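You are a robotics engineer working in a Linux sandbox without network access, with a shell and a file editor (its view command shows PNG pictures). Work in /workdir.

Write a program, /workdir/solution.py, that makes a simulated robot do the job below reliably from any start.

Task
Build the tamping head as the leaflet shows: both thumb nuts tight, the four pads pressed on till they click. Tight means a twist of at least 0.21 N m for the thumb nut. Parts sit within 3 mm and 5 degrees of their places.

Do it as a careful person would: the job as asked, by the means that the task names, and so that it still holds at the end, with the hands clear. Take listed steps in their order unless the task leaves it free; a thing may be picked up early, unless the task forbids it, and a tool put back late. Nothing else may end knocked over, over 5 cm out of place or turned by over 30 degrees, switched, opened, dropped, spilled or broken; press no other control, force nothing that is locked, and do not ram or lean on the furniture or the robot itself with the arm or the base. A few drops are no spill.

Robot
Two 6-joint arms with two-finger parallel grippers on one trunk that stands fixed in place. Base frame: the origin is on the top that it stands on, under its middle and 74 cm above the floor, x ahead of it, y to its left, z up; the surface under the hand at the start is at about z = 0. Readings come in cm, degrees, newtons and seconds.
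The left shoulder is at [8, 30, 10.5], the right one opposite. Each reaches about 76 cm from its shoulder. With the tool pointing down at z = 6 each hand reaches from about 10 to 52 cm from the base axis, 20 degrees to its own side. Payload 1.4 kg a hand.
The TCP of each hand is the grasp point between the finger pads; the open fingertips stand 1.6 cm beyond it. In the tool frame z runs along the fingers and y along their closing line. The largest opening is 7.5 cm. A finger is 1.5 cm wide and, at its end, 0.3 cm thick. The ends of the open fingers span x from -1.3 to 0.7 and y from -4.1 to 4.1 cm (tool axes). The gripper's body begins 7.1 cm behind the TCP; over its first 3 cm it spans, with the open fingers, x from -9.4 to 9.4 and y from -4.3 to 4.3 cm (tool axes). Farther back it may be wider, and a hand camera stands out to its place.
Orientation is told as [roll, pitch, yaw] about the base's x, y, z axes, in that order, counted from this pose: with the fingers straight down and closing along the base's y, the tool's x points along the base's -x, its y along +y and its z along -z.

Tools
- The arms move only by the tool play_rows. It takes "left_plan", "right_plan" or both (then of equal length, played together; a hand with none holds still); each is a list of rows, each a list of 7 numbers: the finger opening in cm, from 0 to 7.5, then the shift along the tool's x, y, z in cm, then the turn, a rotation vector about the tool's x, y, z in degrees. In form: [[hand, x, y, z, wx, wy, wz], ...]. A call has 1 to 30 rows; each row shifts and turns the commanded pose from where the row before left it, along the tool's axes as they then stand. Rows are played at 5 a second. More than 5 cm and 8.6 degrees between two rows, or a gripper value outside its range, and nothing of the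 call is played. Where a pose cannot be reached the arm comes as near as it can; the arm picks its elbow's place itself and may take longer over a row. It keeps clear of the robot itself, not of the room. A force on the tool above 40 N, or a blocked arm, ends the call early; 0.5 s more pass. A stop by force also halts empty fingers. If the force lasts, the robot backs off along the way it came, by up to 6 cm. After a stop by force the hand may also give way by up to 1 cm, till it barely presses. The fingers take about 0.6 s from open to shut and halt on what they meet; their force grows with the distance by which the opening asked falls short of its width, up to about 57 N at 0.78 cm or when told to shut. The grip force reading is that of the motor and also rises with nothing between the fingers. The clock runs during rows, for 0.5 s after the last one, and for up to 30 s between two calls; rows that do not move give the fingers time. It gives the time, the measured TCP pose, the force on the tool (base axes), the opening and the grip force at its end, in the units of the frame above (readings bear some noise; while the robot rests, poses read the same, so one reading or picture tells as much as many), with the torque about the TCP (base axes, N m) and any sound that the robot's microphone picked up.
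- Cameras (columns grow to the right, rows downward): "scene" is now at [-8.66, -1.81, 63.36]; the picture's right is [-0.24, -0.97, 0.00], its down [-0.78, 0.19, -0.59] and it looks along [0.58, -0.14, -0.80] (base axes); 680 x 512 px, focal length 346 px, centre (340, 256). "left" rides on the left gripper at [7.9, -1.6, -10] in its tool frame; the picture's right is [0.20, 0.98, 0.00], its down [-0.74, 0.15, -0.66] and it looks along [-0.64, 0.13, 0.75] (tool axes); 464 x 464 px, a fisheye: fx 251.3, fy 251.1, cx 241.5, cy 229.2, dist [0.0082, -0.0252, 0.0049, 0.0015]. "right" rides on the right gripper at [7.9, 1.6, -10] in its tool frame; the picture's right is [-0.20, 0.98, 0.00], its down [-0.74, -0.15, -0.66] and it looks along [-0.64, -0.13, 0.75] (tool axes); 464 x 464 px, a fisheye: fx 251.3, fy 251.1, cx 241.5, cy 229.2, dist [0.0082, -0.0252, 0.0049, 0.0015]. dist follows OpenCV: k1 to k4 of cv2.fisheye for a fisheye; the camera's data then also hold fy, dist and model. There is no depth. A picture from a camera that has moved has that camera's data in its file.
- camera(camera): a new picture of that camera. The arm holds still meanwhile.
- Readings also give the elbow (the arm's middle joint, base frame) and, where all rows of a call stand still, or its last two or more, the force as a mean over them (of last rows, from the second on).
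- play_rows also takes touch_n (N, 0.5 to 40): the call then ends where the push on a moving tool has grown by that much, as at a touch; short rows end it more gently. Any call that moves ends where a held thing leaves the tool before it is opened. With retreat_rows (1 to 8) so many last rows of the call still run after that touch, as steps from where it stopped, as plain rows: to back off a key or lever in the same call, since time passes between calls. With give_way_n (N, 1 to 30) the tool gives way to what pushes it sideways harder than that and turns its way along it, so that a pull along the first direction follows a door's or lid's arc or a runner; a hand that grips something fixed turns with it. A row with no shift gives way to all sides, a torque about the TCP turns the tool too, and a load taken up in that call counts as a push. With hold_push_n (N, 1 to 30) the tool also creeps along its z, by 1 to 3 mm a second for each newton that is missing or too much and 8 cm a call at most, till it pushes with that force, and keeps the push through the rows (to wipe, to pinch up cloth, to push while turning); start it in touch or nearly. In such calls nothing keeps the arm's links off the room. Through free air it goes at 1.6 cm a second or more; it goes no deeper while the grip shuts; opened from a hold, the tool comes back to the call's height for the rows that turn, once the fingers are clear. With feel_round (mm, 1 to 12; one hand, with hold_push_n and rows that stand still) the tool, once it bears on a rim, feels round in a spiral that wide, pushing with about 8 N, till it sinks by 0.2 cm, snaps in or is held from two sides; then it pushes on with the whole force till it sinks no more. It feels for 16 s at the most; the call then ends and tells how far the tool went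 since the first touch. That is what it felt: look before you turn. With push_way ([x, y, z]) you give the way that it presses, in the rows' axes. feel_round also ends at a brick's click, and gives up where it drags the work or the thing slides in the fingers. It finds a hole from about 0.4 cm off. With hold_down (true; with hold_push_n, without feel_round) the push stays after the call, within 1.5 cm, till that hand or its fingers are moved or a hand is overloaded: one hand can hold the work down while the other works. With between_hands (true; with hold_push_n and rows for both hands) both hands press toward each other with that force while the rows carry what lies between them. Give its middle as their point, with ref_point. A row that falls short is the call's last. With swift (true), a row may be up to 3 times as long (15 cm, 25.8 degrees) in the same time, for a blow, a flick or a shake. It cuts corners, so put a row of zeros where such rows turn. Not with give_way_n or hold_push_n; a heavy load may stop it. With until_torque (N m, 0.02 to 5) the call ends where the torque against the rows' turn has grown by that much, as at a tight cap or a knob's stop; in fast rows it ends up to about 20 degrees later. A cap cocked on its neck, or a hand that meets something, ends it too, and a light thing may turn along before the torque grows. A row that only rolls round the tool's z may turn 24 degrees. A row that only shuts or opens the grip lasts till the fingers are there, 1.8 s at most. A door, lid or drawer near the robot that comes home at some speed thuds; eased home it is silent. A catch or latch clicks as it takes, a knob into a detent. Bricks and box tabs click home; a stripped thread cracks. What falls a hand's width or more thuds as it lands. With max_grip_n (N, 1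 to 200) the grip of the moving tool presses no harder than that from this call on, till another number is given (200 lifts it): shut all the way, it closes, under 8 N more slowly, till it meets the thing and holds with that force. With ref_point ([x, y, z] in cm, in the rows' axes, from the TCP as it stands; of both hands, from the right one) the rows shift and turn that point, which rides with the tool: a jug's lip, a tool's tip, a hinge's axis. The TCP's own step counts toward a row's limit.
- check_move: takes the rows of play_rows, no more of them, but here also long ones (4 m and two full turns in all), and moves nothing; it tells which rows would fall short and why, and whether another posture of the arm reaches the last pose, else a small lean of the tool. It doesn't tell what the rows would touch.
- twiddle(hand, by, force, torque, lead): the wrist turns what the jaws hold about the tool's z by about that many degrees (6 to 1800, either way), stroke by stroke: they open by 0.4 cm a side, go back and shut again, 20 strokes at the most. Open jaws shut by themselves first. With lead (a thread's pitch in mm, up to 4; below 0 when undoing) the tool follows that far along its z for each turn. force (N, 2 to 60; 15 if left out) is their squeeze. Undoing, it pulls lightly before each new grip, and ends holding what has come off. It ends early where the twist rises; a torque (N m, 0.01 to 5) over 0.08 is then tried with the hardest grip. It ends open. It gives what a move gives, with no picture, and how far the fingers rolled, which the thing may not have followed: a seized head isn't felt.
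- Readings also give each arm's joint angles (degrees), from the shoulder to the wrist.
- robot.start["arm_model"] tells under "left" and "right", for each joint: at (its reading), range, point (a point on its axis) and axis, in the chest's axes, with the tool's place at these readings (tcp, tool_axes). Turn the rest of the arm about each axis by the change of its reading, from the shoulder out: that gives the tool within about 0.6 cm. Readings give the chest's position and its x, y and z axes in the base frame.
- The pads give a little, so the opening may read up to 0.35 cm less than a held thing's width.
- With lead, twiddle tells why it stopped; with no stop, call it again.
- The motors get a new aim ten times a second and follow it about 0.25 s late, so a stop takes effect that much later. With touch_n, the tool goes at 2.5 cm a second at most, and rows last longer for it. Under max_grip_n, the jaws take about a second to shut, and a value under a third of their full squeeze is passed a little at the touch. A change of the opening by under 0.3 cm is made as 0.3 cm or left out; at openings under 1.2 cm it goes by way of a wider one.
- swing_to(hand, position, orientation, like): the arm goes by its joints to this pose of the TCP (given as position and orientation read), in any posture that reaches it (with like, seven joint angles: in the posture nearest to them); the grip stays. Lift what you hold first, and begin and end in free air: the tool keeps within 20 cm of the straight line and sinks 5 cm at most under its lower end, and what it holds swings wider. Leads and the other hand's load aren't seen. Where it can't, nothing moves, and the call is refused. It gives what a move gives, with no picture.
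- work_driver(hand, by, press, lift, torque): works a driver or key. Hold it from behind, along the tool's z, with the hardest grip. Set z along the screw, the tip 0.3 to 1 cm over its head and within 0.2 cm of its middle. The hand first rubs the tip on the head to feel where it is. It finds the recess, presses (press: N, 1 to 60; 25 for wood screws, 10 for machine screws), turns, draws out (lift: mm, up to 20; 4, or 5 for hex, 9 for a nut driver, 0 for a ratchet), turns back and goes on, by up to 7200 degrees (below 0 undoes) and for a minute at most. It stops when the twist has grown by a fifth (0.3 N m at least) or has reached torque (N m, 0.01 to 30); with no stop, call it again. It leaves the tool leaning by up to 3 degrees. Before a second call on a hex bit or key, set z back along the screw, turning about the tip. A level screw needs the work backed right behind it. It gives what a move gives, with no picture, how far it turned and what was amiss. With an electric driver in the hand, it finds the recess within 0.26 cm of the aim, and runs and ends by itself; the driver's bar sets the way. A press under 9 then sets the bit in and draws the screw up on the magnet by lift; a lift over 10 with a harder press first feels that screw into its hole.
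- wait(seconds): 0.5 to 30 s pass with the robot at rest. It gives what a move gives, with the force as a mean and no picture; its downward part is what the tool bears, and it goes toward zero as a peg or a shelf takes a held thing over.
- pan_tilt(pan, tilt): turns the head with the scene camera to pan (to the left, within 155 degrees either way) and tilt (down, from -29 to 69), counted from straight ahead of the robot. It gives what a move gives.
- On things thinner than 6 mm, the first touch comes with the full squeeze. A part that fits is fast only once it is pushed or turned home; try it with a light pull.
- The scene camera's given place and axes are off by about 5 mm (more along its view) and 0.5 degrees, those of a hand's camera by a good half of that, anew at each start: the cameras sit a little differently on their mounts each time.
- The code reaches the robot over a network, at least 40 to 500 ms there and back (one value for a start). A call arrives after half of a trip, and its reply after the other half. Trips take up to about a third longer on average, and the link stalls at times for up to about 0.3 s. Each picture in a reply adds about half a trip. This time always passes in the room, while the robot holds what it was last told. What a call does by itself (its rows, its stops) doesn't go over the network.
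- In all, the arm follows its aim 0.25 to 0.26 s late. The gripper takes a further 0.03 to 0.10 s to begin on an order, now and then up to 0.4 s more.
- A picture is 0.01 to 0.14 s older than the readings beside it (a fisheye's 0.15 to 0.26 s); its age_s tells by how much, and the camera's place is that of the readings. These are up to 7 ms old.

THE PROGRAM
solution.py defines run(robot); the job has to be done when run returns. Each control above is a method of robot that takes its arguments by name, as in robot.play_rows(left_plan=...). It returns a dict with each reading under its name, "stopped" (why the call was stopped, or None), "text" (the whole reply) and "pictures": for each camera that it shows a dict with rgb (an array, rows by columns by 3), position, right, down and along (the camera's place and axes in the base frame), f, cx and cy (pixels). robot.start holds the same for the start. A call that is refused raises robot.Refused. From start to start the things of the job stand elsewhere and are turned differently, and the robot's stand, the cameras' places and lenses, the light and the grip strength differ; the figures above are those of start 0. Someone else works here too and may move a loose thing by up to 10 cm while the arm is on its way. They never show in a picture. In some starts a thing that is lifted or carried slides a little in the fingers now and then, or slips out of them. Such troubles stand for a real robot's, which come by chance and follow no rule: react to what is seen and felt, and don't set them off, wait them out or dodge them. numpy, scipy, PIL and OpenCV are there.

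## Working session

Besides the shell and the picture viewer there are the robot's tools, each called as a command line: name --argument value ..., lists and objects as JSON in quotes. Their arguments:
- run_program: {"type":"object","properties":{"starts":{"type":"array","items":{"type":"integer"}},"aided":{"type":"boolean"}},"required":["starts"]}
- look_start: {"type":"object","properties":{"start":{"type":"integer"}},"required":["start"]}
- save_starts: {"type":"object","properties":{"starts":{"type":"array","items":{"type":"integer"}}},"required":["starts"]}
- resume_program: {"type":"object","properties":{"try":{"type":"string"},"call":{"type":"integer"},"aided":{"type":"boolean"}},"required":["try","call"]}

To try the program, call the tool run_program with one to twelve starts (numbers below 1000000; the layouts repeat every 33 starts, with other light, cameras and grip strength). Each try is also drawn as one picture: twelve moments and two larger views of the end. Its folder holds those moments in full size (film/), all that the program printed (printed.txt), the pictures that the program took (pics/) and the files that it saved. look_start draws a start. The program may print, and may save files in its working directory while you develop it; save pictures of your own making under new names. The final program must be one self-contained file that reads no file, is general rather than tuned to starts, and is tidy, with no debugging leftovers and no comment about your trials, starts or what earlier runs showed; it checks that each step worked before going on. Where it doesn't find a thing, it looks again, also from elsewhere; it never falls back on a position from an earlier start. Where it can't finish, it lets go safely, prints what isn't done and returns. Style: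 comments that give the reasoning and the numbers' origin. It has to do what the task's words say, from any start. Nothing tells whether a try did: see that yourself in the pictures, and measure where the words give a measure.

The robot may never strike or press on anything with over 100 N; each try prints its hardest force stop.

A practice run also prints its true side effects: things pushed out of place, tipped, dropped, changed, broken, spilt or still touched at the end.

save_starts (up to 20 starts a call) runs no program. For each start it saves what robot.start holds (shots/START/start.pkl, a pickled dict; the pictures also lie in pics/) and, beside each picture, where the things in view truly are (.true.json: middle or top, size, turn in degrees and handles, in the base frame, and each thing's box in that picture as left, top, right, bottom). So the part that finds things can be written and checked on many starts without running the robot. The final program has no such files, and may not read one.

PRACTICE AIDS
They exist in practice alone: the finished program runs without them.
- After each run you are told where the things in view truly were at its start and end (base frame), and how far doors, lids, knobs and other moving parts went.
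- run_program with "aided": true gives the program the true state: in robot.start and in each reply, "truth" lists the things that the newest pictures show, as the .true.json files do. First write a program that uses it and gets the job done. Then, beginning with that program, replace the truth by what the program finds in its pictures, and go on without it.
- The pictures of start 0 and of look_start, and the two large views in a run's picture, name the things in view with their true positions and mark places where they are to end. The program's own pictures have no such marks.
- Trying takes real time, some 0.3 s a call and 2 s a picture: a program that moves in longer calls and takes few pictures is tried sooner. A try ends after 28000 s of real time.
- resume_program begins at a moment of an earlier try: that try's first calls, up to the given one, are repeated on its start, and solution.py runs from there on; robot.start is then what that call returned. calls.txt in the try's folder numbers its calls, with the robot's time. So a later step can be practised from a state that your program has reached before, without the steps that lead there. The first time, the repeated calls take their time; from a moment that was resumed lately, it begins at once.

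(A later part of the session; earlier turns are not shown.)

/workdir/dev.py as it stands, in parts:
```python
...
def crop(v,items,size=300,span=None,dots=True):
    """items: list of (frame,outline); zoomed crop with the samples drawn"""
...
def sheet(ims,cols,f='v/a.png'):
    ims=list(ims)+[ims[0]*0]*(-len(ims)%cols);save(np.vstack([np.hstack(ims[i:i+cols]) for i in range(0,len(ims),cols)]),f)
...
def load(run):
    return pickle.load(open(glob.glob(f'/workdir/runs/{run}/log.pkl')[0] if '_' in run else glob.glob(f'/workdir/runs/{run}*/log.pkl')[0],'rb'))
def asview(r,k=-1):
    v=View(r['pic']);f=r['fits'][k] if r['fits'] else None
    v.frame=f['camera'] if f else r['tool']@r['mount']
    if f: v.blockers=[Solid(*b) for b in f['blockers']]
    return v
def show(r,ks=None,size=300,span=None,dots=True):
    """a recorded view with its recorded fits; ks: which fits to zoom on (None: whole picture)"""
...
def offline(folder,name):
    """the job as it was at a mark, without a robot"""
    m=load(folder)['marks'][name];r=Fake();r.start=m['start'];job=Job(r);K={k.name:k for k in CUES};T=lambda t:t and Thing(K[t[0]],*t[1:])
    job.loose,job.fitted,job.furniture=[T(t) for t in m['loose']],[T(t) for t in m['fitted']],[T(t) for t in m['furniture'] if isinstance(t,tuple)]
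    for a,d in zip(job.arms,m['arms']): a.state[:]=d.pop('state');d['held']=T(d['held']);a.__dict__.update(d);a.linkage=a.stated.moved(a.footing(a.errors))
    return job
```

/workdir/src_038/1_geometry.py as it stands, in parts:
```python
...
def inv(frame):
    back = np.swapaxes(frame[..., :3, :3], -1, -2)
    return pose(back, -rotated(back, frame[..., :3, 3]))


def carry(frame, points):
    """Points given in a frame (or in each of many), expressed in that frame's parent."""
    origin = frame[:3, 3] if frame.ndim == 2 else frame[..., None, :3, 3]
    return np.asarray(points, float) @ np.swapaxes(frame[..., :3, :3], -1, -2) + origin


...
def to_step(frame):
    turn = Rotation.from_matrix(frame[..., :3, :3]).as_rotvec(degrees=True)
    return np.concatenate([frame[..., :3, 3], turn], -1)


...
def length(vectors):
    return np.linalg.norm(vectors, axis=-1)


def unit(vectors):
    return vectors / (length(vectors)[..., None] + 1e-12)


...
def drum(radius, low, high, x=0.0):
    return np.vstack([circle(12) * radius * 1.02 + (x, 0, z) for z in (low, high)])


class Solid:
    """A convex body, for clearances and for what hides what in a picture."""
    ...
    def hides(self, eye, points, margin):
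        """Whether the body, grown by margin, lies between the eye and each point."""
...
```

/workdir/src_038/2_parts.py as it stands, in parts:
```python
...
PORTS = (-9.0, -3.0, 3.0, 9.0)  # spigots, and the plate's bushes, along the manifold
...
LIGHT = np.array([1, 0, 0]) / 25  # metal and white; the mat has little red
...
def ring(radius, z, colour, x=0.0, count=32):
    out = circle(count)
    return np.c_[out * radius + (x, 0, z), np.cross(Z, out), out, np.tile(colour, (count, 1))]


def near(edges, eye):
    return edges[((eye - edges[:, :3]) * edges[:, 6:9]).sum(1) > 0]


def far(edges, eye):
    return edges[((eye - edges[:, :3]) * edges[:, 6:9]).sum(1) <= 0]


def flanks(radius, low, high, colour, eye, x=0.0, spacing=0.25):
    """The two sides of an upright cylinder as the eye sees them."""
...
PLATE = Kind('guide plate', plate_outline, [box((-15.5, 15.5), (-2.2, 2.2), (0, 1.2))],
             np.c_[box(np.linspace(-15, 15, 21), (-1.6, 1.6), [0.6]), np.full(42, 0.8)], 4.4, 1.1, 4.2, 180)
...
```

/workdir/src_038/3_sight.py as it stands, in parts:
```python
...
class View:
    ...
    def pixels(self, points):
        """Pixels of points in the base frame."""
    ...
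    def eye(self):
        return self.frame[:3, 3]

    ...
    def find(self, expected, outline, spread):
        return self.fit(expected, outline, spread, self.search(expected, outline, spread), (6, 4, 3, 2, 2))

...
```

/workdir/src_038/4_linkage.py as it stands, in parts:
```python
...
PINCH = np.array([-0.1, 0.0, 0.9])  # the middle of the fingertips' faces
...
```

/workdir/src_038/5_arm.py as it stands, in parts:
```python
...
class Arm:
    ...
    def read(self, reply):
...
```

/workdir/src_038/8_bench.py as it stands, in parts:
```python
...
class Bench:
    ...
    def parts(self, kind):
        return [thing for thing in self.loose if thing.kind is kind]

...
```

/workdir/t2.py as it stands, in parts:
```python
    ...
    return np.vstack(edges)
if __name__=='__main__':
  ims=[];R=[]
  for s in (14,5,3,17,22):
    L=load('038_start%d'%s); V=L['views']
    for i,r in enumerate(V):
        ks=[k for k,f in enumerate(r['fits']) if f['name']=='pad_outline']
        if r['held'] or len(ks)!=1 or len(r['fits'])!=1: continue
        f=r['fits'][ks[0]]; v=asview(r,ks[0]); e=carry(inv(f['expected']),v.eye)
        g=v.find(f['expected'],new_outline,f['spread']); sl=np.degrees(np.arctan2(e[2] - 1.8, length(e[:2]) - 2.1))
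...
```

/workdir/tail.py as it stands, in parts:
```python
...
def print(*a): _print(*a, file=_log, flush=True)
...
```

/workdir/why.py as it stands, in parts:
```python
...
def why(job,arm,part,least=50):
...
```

View /workdir/v/a.png

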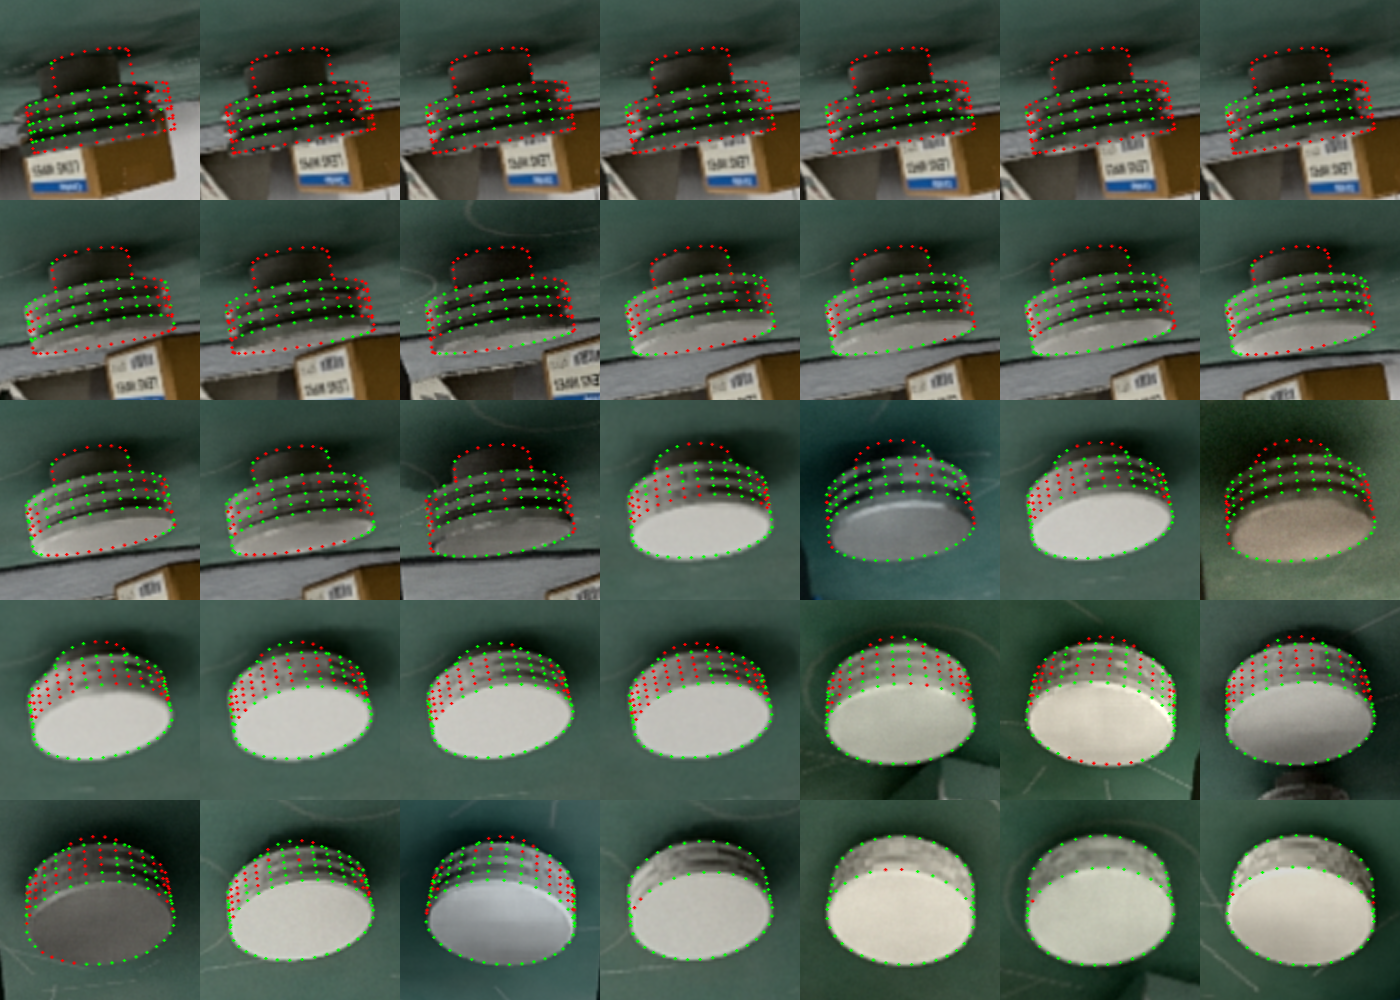

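```bash
cd /workdir && cat > t.py <<'EOF'
from dev import *
UNGREEN = np.array([1, -1, 0]) / 14
GREY = LIGHT + UNGREEN
def stripe(radius, low, high, colour, eye):
    edges = [near(ring(radius, z, colour,count=24), eye-unit(eye*(1,1,0))*length(eye[:2])*.5) for z in (low, high)]
    edges[0][:, 6:9], edges[1][:, 6:9] = -Z, Z
    return np.vstack(edges)
def new_outline(eye):
    slope = np.degrees(np.arctan2(eye[2] - 1.8, length(eye[:2]) - 2.1))
    edges = [far(ring(2.1,2.5,GREY),eye),near(ring(2.1,1.18,GREY),eye)]
    if slope > 15: edges.append(flanks(2.1,1.18,2.5,GREY,eye))
    if slope < 40:
        edges += [stripe(2.1, z, z + 0.27, -1.5*LIGHT, eye) for z in (1.42, 1.92)]
    else: edges.append(near(ring(2.1, 2.48, LIGHT), eye))
    if slope < 25:
        hub = np.vstack([near(ring(1.15,0,2*UNGREEN,count=20),eye),flanks(1.15, 0, 1.1, 2*UNGREEN, eye,spacing=.15)])
        edges.append(hub[~Solid(drum(2.1,1.18,2.5)).hides(eye,hub[:,:3],0.0)])
    return np.vstack(edges)
def prior(held,across,along,turn):
    closing = np.outer(*[held[1, :3]] * 2); lever = np.eye(6)
    lever[:3, 3:] = np.radians(np.cross(np.eye(3), carry(inv(held), PINCH)))
    spread = np.zeros((6, 6))
    spread[:3, :3] = 0.04 ** 2 * closing + across ** 2 * (np.eye(3) - closing) + along**2*np.outer(Z,Z)
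    spread[3:, 3:] = turn ** 2 * closing + 0.4 ** 2 * (np.eye(3) - closing)
    return lever @ spread @ lever.T
if __name__=='__main__':
  ims=[];E=[]
  for s in (14,5,3,17,22):
    L=load('038_start%d'%s); V=L['views']; taken=None; touched=False; txt=open('runs/038_start%d/log.txt'%s).read()
    import re; dips=[int(m[1]) for m in re.finditer(r'  dip .* (\d+)\n',txt)]
    for i,r in enumerate(V):
        if not r['held'] or r['held'][0]!='pad': taken=None; continue
        if taken is None: taken=r['held'][1]; n0=r['n']
        ks=[k for k,f in enumerate(r['fits']) if f['name']=='pad_outline' and length(f['expected'][:3,3]-(r['tool']@r['held'][1])[:3,3])<.01]
        if not ks or any(n0<d<r['n'] for d in dips): continue
        f=r['fits'][ks[0]]; v=asview(r,ks[0]); exp=r['tool']@taken
        base=f['spread']-prior(r['held'][1],.2,0,2.)
        g=v.find(exp,new_outline,base+prior(taken,.1,.3,1.)); g2=v.find(exp,new_outline,base+prior(taken,.6,0,8.))
        T=L['truth'][r['n']]; pads=sorted([t for t in T if 'pad' in t['name']],key=lambda t:length(t['centre']-carry(exp,1.25*Z)))
        if not pads: continue
        p=pads[0]; tl=lambda F:np.degrees(np.arccos(F[2,2])); e=carry(inv(exp),v.eye); sl=np.degrees(np.arctan2(e[2] - 1.8, length(e[:2]) - 2.1))
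        fm=[f for f in r['fits'] if f['name']=='outline']; rods=[t for t in T if 'rod' in t['name']]; out=''
        if fm and rods and fm[-1]['share']>.5:
            rod=min(rods,key=lambda t:length(np.array(t['centre'][:2])-p['centre'][:2])); rs=carry(fm[-1]['frame'],np.array([[x,0,6.85] for x in PORTS])); rr=rs[np.argmin(length((rs-rod['centre'])[:,:2]))]
            tr=np.array(p['centre'])-rod['centre']; er=[carry(F,1.25*Z)-rr-tr for F in (exp,g.frame,g2.frame,r['fits'][ks[-1]]['frame'])]; E.append(er); out='taken %s new %s old %s'%(er[0],er[1],er[3])
            if len(E)%2: ims.append(crop(v,[(g.frame,new_outline)],200))
        if out: print(s,r['n'],'sl %.0f'%sl,'tilt true %d taken %.1f new %.1f loose %.1f'%(p['tilt'],tl(exp),tl(g.frame),tl(g2.frame)),'sh %.2f %.2f'%(g.share,g2.share),out)
  print(np.sqrt((np.array(E)**2).mean(0)),np.mean(E,0))
  sheet(ims[:35],7)
EOF
python3 t.py; cp t.py t2.py
```

```text
14 889 sl 50 tilt true 1 taken 0.3 new 0.4 loose 1.1 sh 0.27 0.37 taken [ 0.04 -0.1  -0.04] new [ 0.05 -0.12 -0.04] old [ 0.16 -0.18  1.42]
14 891 sl 50 tilt true 1 taken 0.8 new 0.7 loose 0.5 sh 0.78 0.78 taken [-0.04 -0.06 -0.15] new [-0.05  0.   -0.16] old [-0.04 -0.   -0.16]
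14 918 sl 39 tilt true 1 taken 0.4 new 0.4 loose 0.8 sh 0.51 0.47 taken [ 0.16 -0.03  0.09] new [ 0.17 -0.03 -0.05] old [ 0.63  0.01 -0.39]
14 920 sl 39 tilt true 1 taken 0.9 new 1.0 loose 4.9 sh 0.89 0.71 taken [ 0.17 -0.12 -0.14] new [ 0.1  -0.08 -0.23] old [ 0.08 -0.09 -0.21]
14 943 sl 49 tilt true 0 taken 0.2 new 0.3 loose 7.0 sh 0.50 0.66 taken [ 0.07 -0.08  0.13] new [ 0.08 -0.12  0.13] old [ 0.11 -0.07  0.23]
14 945 sl 49 tilt true 7 taken 6.8 new 7.0 loose 7.5 sh 0.58 0.58 taken [ 0.08 -0.01 -0.03] new [ 0.09 -0.06 -0.04] old [ 0.13 -0.    0.09]
14 1022 sl 39 tilt true 1 taken 0.1 new 0.7 loose 0.9 sh 0.82 0.82 taken [ 0.13 -0.05 -0.04] new [ 0.09 -0.02 -0.05] old [ 0.08 -0.04 -0.04]
14 1024 sl 39 tilt true 1 taken 0.5 new 0.6 loose 0.7 sh 0.77 0.77 taken [ 0.12 -0.04 -0.04] new [ 0.08 -0.01 -0.07] old [ 0.29  0.1  -0.27]
14 1162 sl 39 tilt true 1 taken 0.3 new 0.7 loose 2.0 sh 0.69 0.74 taken [ 0.09 -0.06  0.05] new [ 0.06 -0.1   0.07] old [ 0.   -0.31  0.26]
14 1164 sl 39 tilt true 13 taken 12.8 new 12.4 loose 12.2 sh 0.92 0.92 taken [ 0.07 -0.01 -0.1 ] new [ 0.08 -0.01 -0.05] old [ 0.02 -0.16  0.12]
14 1289 sl 26 tilt true 0 taken 0.5 new 0.6 loose 0.8 sh 0.95 0.78 taken [ 0.16 -0.04 -0.17] new [ 0.16 -0.09  0.01] old [ 0.08 -0.14 -0.09]
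14 1291 sl 26 tilt true 3 taken 3.3 new 2.3 loose 2.3 sh 0.97 0.84 taken [ 0.14 -0.03 -0.19] new [ 0.14 -0.08 -0.01] old [ 0.09 -0.1  -0.12]
14 1356 sl 38 tilt true 0 taken 0.1 new 0.2 loose 10.3 sh 0.41 0.47 taken [ 0.01 -0.06 -0.13] new [ 0.   -0.04 -0.09] old [ 0.3   0.38 -0.24]
14 1358 sl 38 tilt true 9 taken 9.3 new 9.3 loose 9.3 sh 0.75 0.75 taken [ 0.01 -0.1  -0.07] new [ 0.03 -0.13 -0.02] old [ 0.07 -0.05  0.08]
14 1462 sl 50 tilt true 0 taken 0.2 new 0.3 loose 0.3 sh 0.78 0.76 taken [-0.04 -0.02 -0.15] new [-0.01  0.03 -0.12] old [-0.01  0.01 -0.15]
14 1464 sl 50 tilt true 1 taken 0.7 new 0.8 loose 5.1 sh 0.71 0.68 taken [-0.05 -0.04 -0.15] new [-0.02  0.02 -0.11] old [-0.01  0.02 -0.12]
14 1488 sl 50 tilt true 1 taken 0.3 new 0.4 loose 0.7 sh 0.71 0.76 taken [ 0.26 -0.1  -0.09] new [ 0.2  -0.06 -0.13] old [ 0.19 -0.07 -0.13]
14 1490 sl 50 tilt true 2 taken 1.3 new 1.2 loose 1.0 sh 0.71 0.73 taken [ 0.17 -0.15 -0.01] new [ 0.09 -0.12 -0.03] old [ 0.09 -0.11 -0.04]
5 980 sl 38 tilt true 0 taken 0.2 new 0.4 loose 0.3 sh 0.77 0.70 taken [-0.04 -0.03  0.01] new [-0.02  0.   -0.03] old [-0.3   0.13  0.65]
5 1005 sl 39 tilt true 1 taken 1.3 new 0.4 loose 0.1 sh 0.86 0.88 taken [-0.    0.04 -0.08] new [-0.01  0.08 -0.06] old [-0.03  0.08  0.18]
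5 1007 sl 39 tilt true 1 taken 0.3 new 0.9 loose 10.4 sh 0.80 0.56 taken [ 0.    0.   -0.15] new [-0.01  0.06 -0.14] old [-0.01  0.04  0.03]
5 1082 sl 49 tilt true 1 taken 1.3 new 1.6 loose 0.5 sh 0.36 0.42 taken [ 0.1  -0.05  0.  ] new [ 0.13 -0.02 -0.03] old [ 0.49  0.24 -0.43]
5 1084 sl 49 tilt true 0 taken 0.3 new 0.3 loose 0.4 sh 0.82 0.82 taken [ 0.07 -0.1  -0.07] new [ 0.06 -0.14 -0.05] old [ 0.18 -0.08 -0.18]
5 1112 sl 49 tilt true 1 taken 0.6 new 0.4 loose 0.0 sh 0.78 0.78 taken [-0.01 -0.07 -0.02] new [-0.01 -0.12 -0.08] old [-0.   -0.12 -0.09]
5 1114 sl 49 tilt true 2 taken 1.5 new 1.3 loose 1.0 sh 0.72 0.72 taken [ 0.01 -0.13 -0.05] new [ 0.   -0.18 -0.1 ] old [ 0.01 -0.18 -0.11]
5 1138 sl 38 tilt true 1 taken 0.6 new 0.4 loose 0.5 sh 0.89 0.89 taken [-0.08 -0.11  0.02] new [-0.07 -0.09  0.07] old [-0.04 -0.06  0.04]
5 1140 sl 38 tilt true 2 taken 1.0 new 0.9 loose 1.0 sh 0.93 0.93 taken [-0.09 -0.14 -0.23] new [-0.08 -0.12 -0.19] old [ 0.04  0.06 -0.37]
5 1171 sl 27 tilt true 1 taken 2.2 new 1.3 loose 0.5 sh 0.53 0.75 taken [0.01 0.12 0.03] new [0.   0.11 0.07] old [ 0.25 -0.86 -0.46]
5 1173 sl 27 tilt true 6 taken 6.5 new 5.3 loose 4.5 sh 0.84 0.86 taken [-0.01  0.18 -0.02] new [ 0.01  0.18 -0.01] old [ 0.05 -0.02  0.08]
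5 1259 sl 38 tilt true 0 taken 0.3 new 0.2 loose 0.2 sh 0.91 0.91 taken [ 0.03 -0.07  0.02] new [ 0.05 -0.09  0.01] old [0.08 0.05 0.04]
5 1261 sl 38 tilt true 8 taken 7.5 new 7.6 loose 7.8 sh 0.89 0.89 taken [-0.01 -0.09  0.02] new [ 0.01 -0.11  0.01] old [ 0.01 -0.09 -0.1 ]
3 1132 sl 49 tilt true 1 taken 0.9 new 0.8 loose 4.7 sh 0.39 0.56 taken [ 0.2  -0.15 -0.06] new [ 0.18 -0.14 -0.17] old [ 0.51 -0.32 -0.55]
3 1134 sl 49 tilt true 5 taken 4.9 new 4.7 loose 1.2 sh 0.74 0.82 taken [ 0.21 -0.12 -0.02] new [ 0.09 -0.02 -0.02] old [ 0.45 -0.22 -0.45]
3 1247 sl 49 tilt true 0 taken 0.6 new 0.6 loose 4.6 sh 0.69 0.73 taken [ 0.01 -0.05  0.06] new [ 0.02 -0.02  0.03] old [ 0.02 -0.02  0.03]
3 1249 sl 49 tilt true 1 taken 1.2 new 1.2 loose 1.0 sh 0.83 0.83 taken [-0.02 -0.1   0.  ] new [-0.03 -0.07 -0.01] old [-0.02 -0.07 -0.01]
3 1274 sl 50 tilt true 0 taken 0.1 new 0.2 loose 6.9 sh 0.61 0.47 taken [-0.07  0.04 -0.03] new [-0.08  0.01  0.01] old [-0.07  0.03 -0.04]
3 1276 sl 50 tilt true 1 taken 1.1 new 1.0 loose 0.7 sh 0.61 0.61 taken [-0.08 -0.01 -0.09] new [-0.1  -0.06 -0.05] old [-0.1  -0.06 -0.05]
3 1303 sl 37 tilt true 0 taken 0.1 new 0.2 loose 0.5 sh 0.68 0.72 taken [-0.01 -0.1   0.03] new [ 0.01 -0.07 -0.05] old [ 0.27 -0.03  0.17]
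3 1305 sl 37 tilt true 13 taken 13.3 new 13.0 loose 13.1 sh 0.93 0.93 taken [-0.02 -0.06 -0.03] new [-0.06 -0.05 -0.07] old [-0.1  -0.08 -0.14]
3 1346 sl 39 tilt true 0 taken 0.2 new 0.1 loose 1.4 sh 0.77 0.75 taken [-0.12 -0.1  -0.2 ] new [-0.13 -0.1  -0.18] old [-0.05 -0.02 -0.15]
3 1372 sl 27 tilt true 0 taken 0.2 new 0.8 loose 1.0 sh 0.92 0.92 taken [-0.05 -0.04  0.05] new [-0.05 -0.05 -0.01] old [0.14 0.19 0.1 ]
3 1374 sl 27 tilt true 1 taken 0.9 new 1.6 loose 2.0 sh 0.87 0.87 taken [-0.02 -0.04  0.11] new [-0.03 -0.05  0.05] old [0.34 0.43 0.31]
17 1103 sl 50 tilt true 1 taken 0.3 new 0.4 loose 0.8 sh 0.69 0.67 taken [ 0.09  0.05 -0.09] new [ 0.04 -0.01 -0.09] old [ 0.02 -0.02 -0.07]
17 1105 sl 50 tilt true 2 taken 2.0 new 1.6 loose 1.3 sh 0.58 0.58 taken [ 0.02  0.04 -0.14] new [-0.03 -0.02 -0.17] old [-0.07 -0.05 -0.11]
17 1131 sl 39 tilt true 0 taken 0.3 new 0.3 loose 0.9 sh 0.68 0.63 taken [ 0.04 -0.05 -0.07] new [ 0.02 -0.05 -0.14] old [ 0.05 -0.06  0.12]
17 1133 sl 39 tilt true 1 taken 0.8 new 0.6 loose 1.3 sh 0.68 0.69 taken [-0.02 -0.06 -0.03] new [-0.05 -0.06 -0.1 ] old [-0.07 -0.06  0.17]
17 1166 sl 29 tilt true 1 taken 0.1 new 0.4 loose 1.9 sh 0.71 0.73 taken [-0.04  0.03 -0.03] new [-0.06  0.03 -0.07] old [ 0.18 -0.13  0.59]
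17 1321 sl 38 tilt true 1 taken 1.3 new 1.5 loose 2.1 sh 0.38 0.43 taken [-0.03 -0.12  0.01] new [-0.03 -0.15 -0.02] old [ 0.52 -0.88 -0.68]
17 1327 sl 38 tilt true 6 taken 6.2 new 6.2 loose 5.7 sh 0.75 0.75 taken [ 0.02 -0.02 -0.04] new [ 0.03 -0.01 -0.04] old [ 0.38 -0.49 -0.52]
17 1371 sl 50 tilt true 1 taken 0.4 new 0.3 loose 10.6 sh 0.25 0.32 taken [ 0.04 -0.27 -0.05] new [ 0.04 -0.24  0.23] old [ 0.09  0.51 -0.62]
17 1373 sl 50 tilt true 2 taken 1.6 new 1.4 loose 1.4 sh 0.69 0.72 taken [-0.03 -0.21 -0.02] new [-0.03 -0.07  0.05] old [-0.02  0.01 -0.04]
17 1442 sl 49 tilt true 0 taken 0.1 new 0.3 loose 9.9 sh 0.48 0.58 taken [ 0.16  0.07 -0.02] new [ 0.17  0.06 -0.06] old [0.2  0.04 0.13]
17 1444 sl 49 tilt true 9 taken 9.0 new 9.0 loose 9.0 sh 0.58 0.61 taken [0.1  0.04 0.  ] new [ 0.05  0.05 -0.  ] old [0.1  0.04 0.18]
22 1078 sl 49 tilt true 0 taken 0.2 new 0.1 loose 0.1 sh 0.67 0.67 taken [0.13 0.07 0.04] new [ 0.07  0.07 -0.12] old [ 0.03  0.07 -0.07]
22 1080 sl 49 tilt true 2 taken 1.0 new 1.2 loose 1.2 sh 0.67 0.67 taken [0.14 0.03 0.06] new [ 0.05  0.04 -0.06] old [ 0.    0.04 -0.01]
22 1114 sl 40 tilt true 0 taken 0.7 new 0.8 loose 0.6 sh 0.38 0.38 taken [-0.2  -0.01 -0.76] new [-0.13 -0.02  0.02] old [ 0.8  -0.02 -0.47]
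22 1116 sl 40 tilt true 2 taken 0.9 new 1.1 loose 1.8 sh 0.60 0.61 taken [-0.18  0.03 -0.75] new [-0.09  0.05 -0.01] old [0.19 0.   0.07]
22 1149 sl 16 tilt true 0 taken 0.6 new 1.4 loose 2.1 sh 0.62 0.64 taken [-0.06  0.06 -0.11] new [-0.03  0.08 -0.1 ] old [ 0.55 -0.05  0.01]
22 1152 sl 16 tilt true 3 taken 1.9 new 2.6 loose 3.2 sh 0.64 0.65 taken [ 0.03 -0.01 -0.15] new [ 0.06  0.01 -0.13] old [-0.11  0.06 -1.39]
[[0.1  0.09 0.17]
 [0.08 0.09 0.09]
 [0.13 0.12 0.14]
 [0.24 0.22 0.37]] [[ 0.03 -0.04 -0.07]
 [ 0.02 -0.04 -0.05]
 [ 0.04 -0.05 -0.05]
 [ 0.12 -0.05 -0.07]]
```

View /workdir/v/a.png

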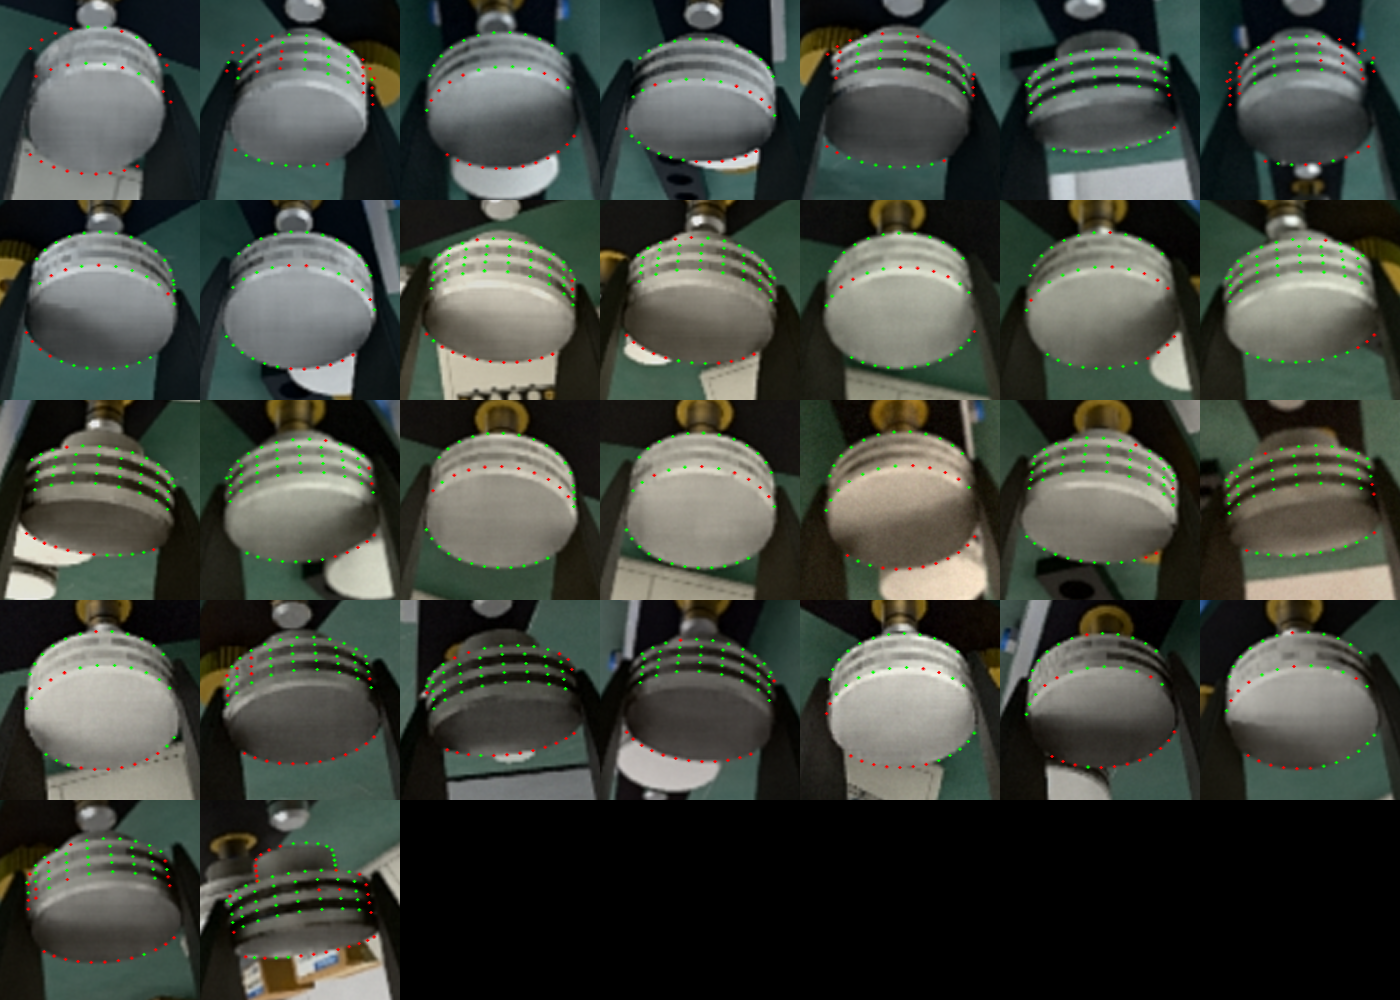

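```bash
cd /workdir && cat > t.py <<'EOF'
from dev import *
L=load('038_start14')
for n,k,kw,r in L['calls']:
    if 883<=n<=900 and k!='camera': print(n,k,len(kw.get('left_plan',[])),{a:b for a,b in kw.items() if 'plan' not in a},kw.get('left_plan',[[None]])[0][0],r['time'],r['left_finger_gap'],r['left_gripper_force'],r['left_position'],r['left_contact_force'])
    elif 883<=n<=900: print(n,k)
L=load('038_start9')
for n,k,kw,r in L['calls']:
    if 362<=n<=380 and k!='camera': print(n,k,len(kw.get('left_plan',[])),r['time'],r['left_finger_gap'],r['left_position'],r['left_contact_force'],r['stopped'],r['text'][:200] if r['stopped'] else '')
EOF
python3 t.py; awk '/MARK rod0/{f=1} /trouble389/{f=0} f' runs/038_start9/log.txt | cut -c1-250
```

```text
883 play_rows 10 {} 6.800000000000001 1875.5 6.8 0.0 [16.38, -11.0, 3.39] [-0.6, 6.1, 0.4]
884 play_rows 6 {'max_grip_n': 50} 0.0 1877.4 3.35 41.8 [16.4, -10.98, 3.37] [-0.5, 0.4, -0.4]
885 camera
886 play_rows 8 {} 0.0 1879.8 3.35 41.7 [16.39, -10.93, 7.22] [0.4, -0.1, -2.6]
887 play_rows 30 {} 0.0 1886.6 3.35 41.2 [32.21, 5.11, 15.3] [-4.0, 2.4, -2.0]
888 play_rows 2 {} 0.0 1887.6 3.35 41.5 [32.21, 5.14, 15.29] [-4.1, 2.8, -2.0]
889 camera
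890 play_rows 6 {} 0.0 1889.8 4.08 53.9 [32.17, 5.19, 14.16] [1.7, -3.6, 0.3]
891 camera
892 play_rows 6 {} 0.0 1891.9 4.1 54.9 [32.31, 5.1, 14.33] [-2.1, 1.6, -1.5]
893 play_rows 12 {} 0.0 1894.9 4.1 54.2 [32.39, 4.99, 12.5] [-3.6, 2.6, -2.2]
894 play_rows 7 {} 0.0 1896.9 4.1 55.1 [32.33, 4.95, 12.38] [1.2, -1.8, 7.8]
895 play_rows 7 {} 0.0 1899.0 4.1 54.5 [32.32, 4.93, 12.27] [0.6, -0.6, 15.0]
896 play_rows 7 {} 0.0 1901.0 4.1 54.3 [32.27, 4.87, 12.13] [-0.6, 1.6, 19.3]
897 play_rows 3 {} 0.0 1902.2 4.1 55.2 [32.28, 4.83, 12.36] [-1.3, 2.4, -0.1]
898 play_rows 2 {} 6.800000000000001 1903.2 6.8 0.0 [32.3, 4.85, 12.38] [-1.3, 1.4, -1.3]
899 play_rows 8 {} 6.800000000000001 1905.5 6.8 0.0 [32.3, 4.91, 15.86] [-2.3, 2.3, -1.8]
900 camera
362 play_rows 24 843.9 6.99 [33.01, 22.09, 11.97] [0.0, 1.1, 2.0] None 
364 swing_to 0 845.4 6.99 [33.01, 22.14, 12.0] [-1.3, 0.1, -0.8] None 
365 play_rows 7 847.6 5.9 [33.44, 22.38, 5.73] [-1.5, -1.7, 2.6] None 
367 play_rows 8 850.5 5.9 [33.84, 22.44, 3.44] [0.9, -1.2, 1.7] None 
369 play_rows 6 853.0 5.9 [33.91, 22.39, 3.46] [0.0, -2.2, 0.5] None 
370 play_rows 6 855.0 5.9 [33.89, 22.27, 3.47] [0.4, 0.3, -0.1] None 
371 play_rows 10 857.7 5.9 [33.57, 22.29, 2.29] [-2.3, 0.7, -0.2] None 
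372 play_rows 6 859.8 4.37 [33.58, 22.28, 2.32] [0.6, -0.1, 0.1] None 
374 play_rows 8 862.6 4.37 [33.89, 22.31, 6.03] [0.6, -0.6, -6.9] None 
375 play_rows 20 865.3 0.0 [33.58, 21.25, 16.48] [-0.1, 0.8, -0.3] stopped in row 6 (left hand): the held thing left the tool; the commanded pose is now the measured one time: 865.3
left_position: [33.58, 21.25, 16.48]
left_orientation: [-13.4, -15.1, 49.7]
left_contact_force: [-0.1, 0.8, -0.3]
left_wrist_torque: [-0.01, 0.02, -0.02]
left_finger_gap: 0.0
left_gripper_
376 swing_to 0 866.3 0.0 [33.81, 21.21, 16.59] [0.7, 0.4, -2.4] None 
377 play_rows 2 867.5 0.0 [33.88, 21.21, 16.6] [0.6, 0.1, -0.7] None 
378 play_rows 2 868.7 1.51 [33.89, 21.23, 16.6] [-0.4, 0.1, -1.3] None 
379 play_rows 21 873.8 1.51 [26.0, 24.6, 51.52] [0.1, 0.6, -0.3] None 
380 pan_tilt 0 875.6 1.51 [26.0, 24.63, 51.53] [-0.4, -1.0, -0.3] None 
MARK rod0 call 361
plan guide plate 1.7 left [33.67 22.5 ] 10 0.0
  picked [-0.04  0.06 -0.04 -0.21 -0.27 -0.05] 4.37 372
  held [-0.03 -0.   -0.02  0.13 -0.06  0.05] 0.83 219
TROUBLE the left arm was stopped on its way 376 ~~~~~~~~~~~^^^^^^^^^^^^^
MARK trouble376 call 376
Trying again, as the left arm was stopped on its way.
survey None [] [('leaflet', 54.0, -3.0), ('piston holder', 66.0, 29.0), ('carton', 30.0, -43.0), ('carton', -25.0, -47.0), ('carton', 12.0, -58.0)]
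TROUBLE no arm can get a guide plate to its place 389 ~~~~~~~~~^^^^^^^^^^^^^^^^^^^^^^^^^
```

```bash
cd /workdir && cat why.py && cat > t.py <<'EOF'
from dev import *
from why import why
job=offline('038_start9','trouble398'); p=job.parts(PLATE)[0]
print(to_step(p.frame),to_step(job.arms[0].manifold), to_step(inv(job.arms[0].manifold)@p.frame))
for a in job.arms: why(job,a,p,-1)
L=load('038_start9'); print([t for t in L['truth'][max(L['truth'])] if 'plate' in t['name'] or 'manif' in t['name']])
r=[v for v in L['views'] if v['n']>380][0]
sheet([show(r,None,512),L['scenes'][-3][1]['rgb'][:,84:596]],2)
EOF
python3 t.py
```

```text
from dev import *
def why(job,arm,part,least=50):
    kind=part.kind;T=part.frame@grips(kind)
    names=[];sol=[]
    for t in job.loose:
        if t is not part: names+=[t.kind.name[-4:]+str(t.place[:2].round())]*len(t.kind.solids);sol+=t.solids()
    for t in job.furniture: names+=[t.kind.name[:6]+str(i) for i in range(len(t.kind.solids))];sol+=t.solids()
    w=job.work_solids(arm);names+=['work']*len(w);sol+=w
    for i,lean in enumerate(LEANS):
        if lean<least: continue
        J=np.stack([arm.linkage.solve(T[i]),arm.linkage.above(T[i],LIFT)]);lee=arm.linkage.leeway(J-arm.errors[:6]).min(0)
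        for k in np.flatnonzero(lee>0):
            b=arm.balls(J[:,k],narrow(kind));g=[clearance(b,[s],-9).min() for s in sol];m=np.argmin(g)
            if g[m]<-.7: continue
            d=sol[m].distance(b[0])-b[1];w=np.unravel_index(d.argmin(),d.shape)
            low=(b[0][...,2]-b[1])[0];print('   lean',lean,'yaw',k*10,'lee %.1f'%lee[k],names[m],'%.2f'%g[m],'ball',w[0],w[1]-len(b[1]),b[0][w],b[1][w[1]],'low %.2f'%(low.min()),J[0,k].round())
if __name__=='__main__':
  for f,m in('036_start13','trouble247'),('036_start15','trouble151'):
    job=offline(f,m);arm=job.arms[0]
    for p in job.loose:
        r=length((p.place-arm.linkage.points[0])[:2])
        if r>68 and p.place[1]>0: print(' ',p.kind.name,p.place,'r %.1f'%r);why(job,arm,p)
[35.55 21.46  0.03  0.    0.   46.17] [39.8  17.25 -0.    0.    0.   47.46] [ 0.23  5.98  0.03 -0.   -0.   -1.29]
[{'name': 'air manifold', 'centre': [39.6, 17.3, 5.0], 'size': [31.0, 6.8, 9.9], 'yaw': -133.0, 'tilt': 0, 'foot_top_z': [0.0, 9.9]}, {'name': 'guide plate', 'centre': [35.4, 21.6, 0.6], 'size': [31.0, 4.4, 1.2], 'yaw': -134.0, 'tilt': 0, 'foot_top_z': [0.0, 1.2]}]
```

View /workdir/v/a.png

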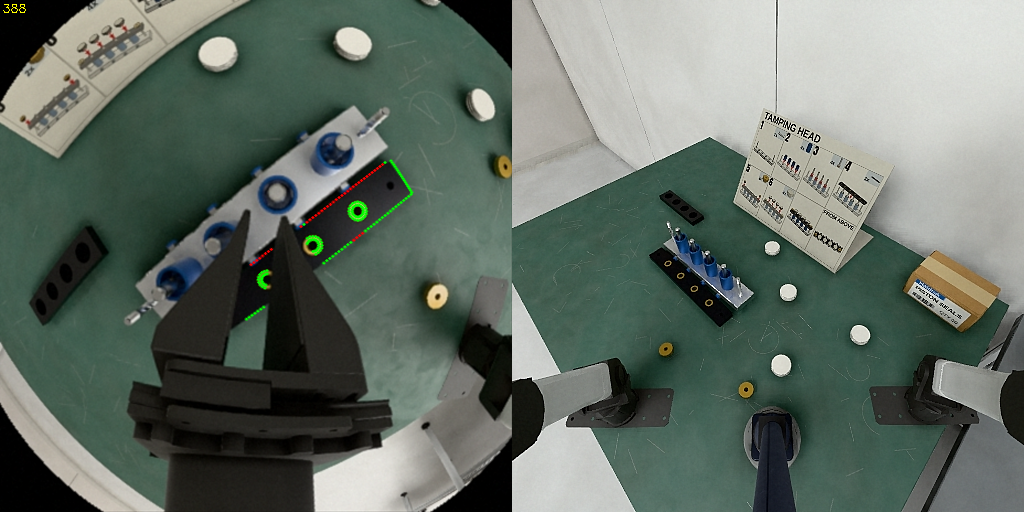

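```bash
cd /workdir && cat e8.py && cat > t.py <<'EOF'
from dev import *
ims=[]
for s in (0,7,20,29):
    L=load('038_start%d'%s)
    for r in L['views']:
        if 'fallen' in r:
            k,p=r['fallen']; T=L['truth'][r['n']]; t=min([t for t in T if k in t['name']],key=lambda t:length(np.array(t['centre'][:2])-p[:2]),default=None)
            if t is None or t['tilt']<10: continue
            v=asview(r); c=v.pixels(np.array(t['centre'],float)); kk=2.0
            im=cv2.warpAffine(v.image,np.array([[kk,0,100-kk*c[0]],[0,kk,100-kk*c[1]]]),(200,200),flags=cv2.INTER_CUBIC); im=np.clip(im,0,255).astype(np.uint8)
            cv2.putText(im,'%d %d t%d y%d'%(s,r['n'],t['tilt'],t['yaw']),(2,12),0,.4,(255,255,0)); ims.append(im)
print(len(ims)); sheet(ims[:40],8)
EOF
python3 t.py
```

```text
whole = main
def topple(job, kind, rng):
    arm, part, lean, _ = job.cheapest(job.parts(kind), [(a, LEAN_COST, None) for a in job.ready_arms()])[1:]
    job.pick(arm, part, lean)
    R = kind.solids[0].corners[:, 0].max(); opts = []
    others = np.array([t.place for t in job.loose + job.fallen] + list(carry(arm.manifold, box(range(-15, 16, 5), [0], [0]))))
    yaw = rng.uniform(0, 360)
    for spot in job.spots(kind, 150):
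        room_ = length(others - spot.place).min()
        for turn in (0, 180, 90, 270):
            frame = spot.frame @ pose((0, 0, yaw + turn)) @ pose((0, 48, 0), (0, 0, {BARREL: 1.5, ROD: 1.25, NUT: 1.0, PAD: 1.3}[kind]))
            tools = frame @ spins(kind) @ inv(arm.held.frame); tools = tools[abs(tools[:, 2, 1]) < .1]
            c = effort(arm, tools, LIFT, wide(kind), job.fixtures(arm), False, True)
            opts.append((c.min() + max(13 - room_, 0) * 3 + (turn > 0) * 2 + (spot.place[0] < 18) * 4, tools[c.argmin()], spot))
    c, tool, spot = min(opts, key=lambda o: o[0]); print('topple', kind.name, c, spot.place)
    job.make_room(arm, arm.linkage.solve(tool))
    job.travel(arm, arm.linkage.above(tool, LIFT)); arm.glide(tool, .5)
    arm.set_opening(WIDE_OPEN); arm.held = None
    job.rise(arm, 4); job.fallen.append(spot)
    for joints in lookouts(arm, spot.place + 7 * circle(4), job.obstacles(arm), 4, (14, 24)):
        job.travel(arm, joints); v = arm.look(); v.rec['fallen'] = (kind.name, spot.place)
def main(robot):
    s = start_number(robot, (0, 7, 20, 29))
    if s is None: return whole(robot)
    job = Job(robot); job.get_ready(); job.fallen = []; rng = np.random.default_rng(s)
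    for kind in BARREL, ROD, NUT, PAD:
        for _ in range(3):
            try: topple(job, kind, rng); break
            except Trouble as t:
                print('TROUBLE', t); job.recover()
                if job.mislaid: job.survey()
    for arm in job.arms: job.park(arm)
    for pan, tilt in SURVEY[0][1]: job.head_view(pan, tilt)
    LOG['fallen'] = [th(t) for t in job.fallen]
    mark(job, 'fallen')
52
```

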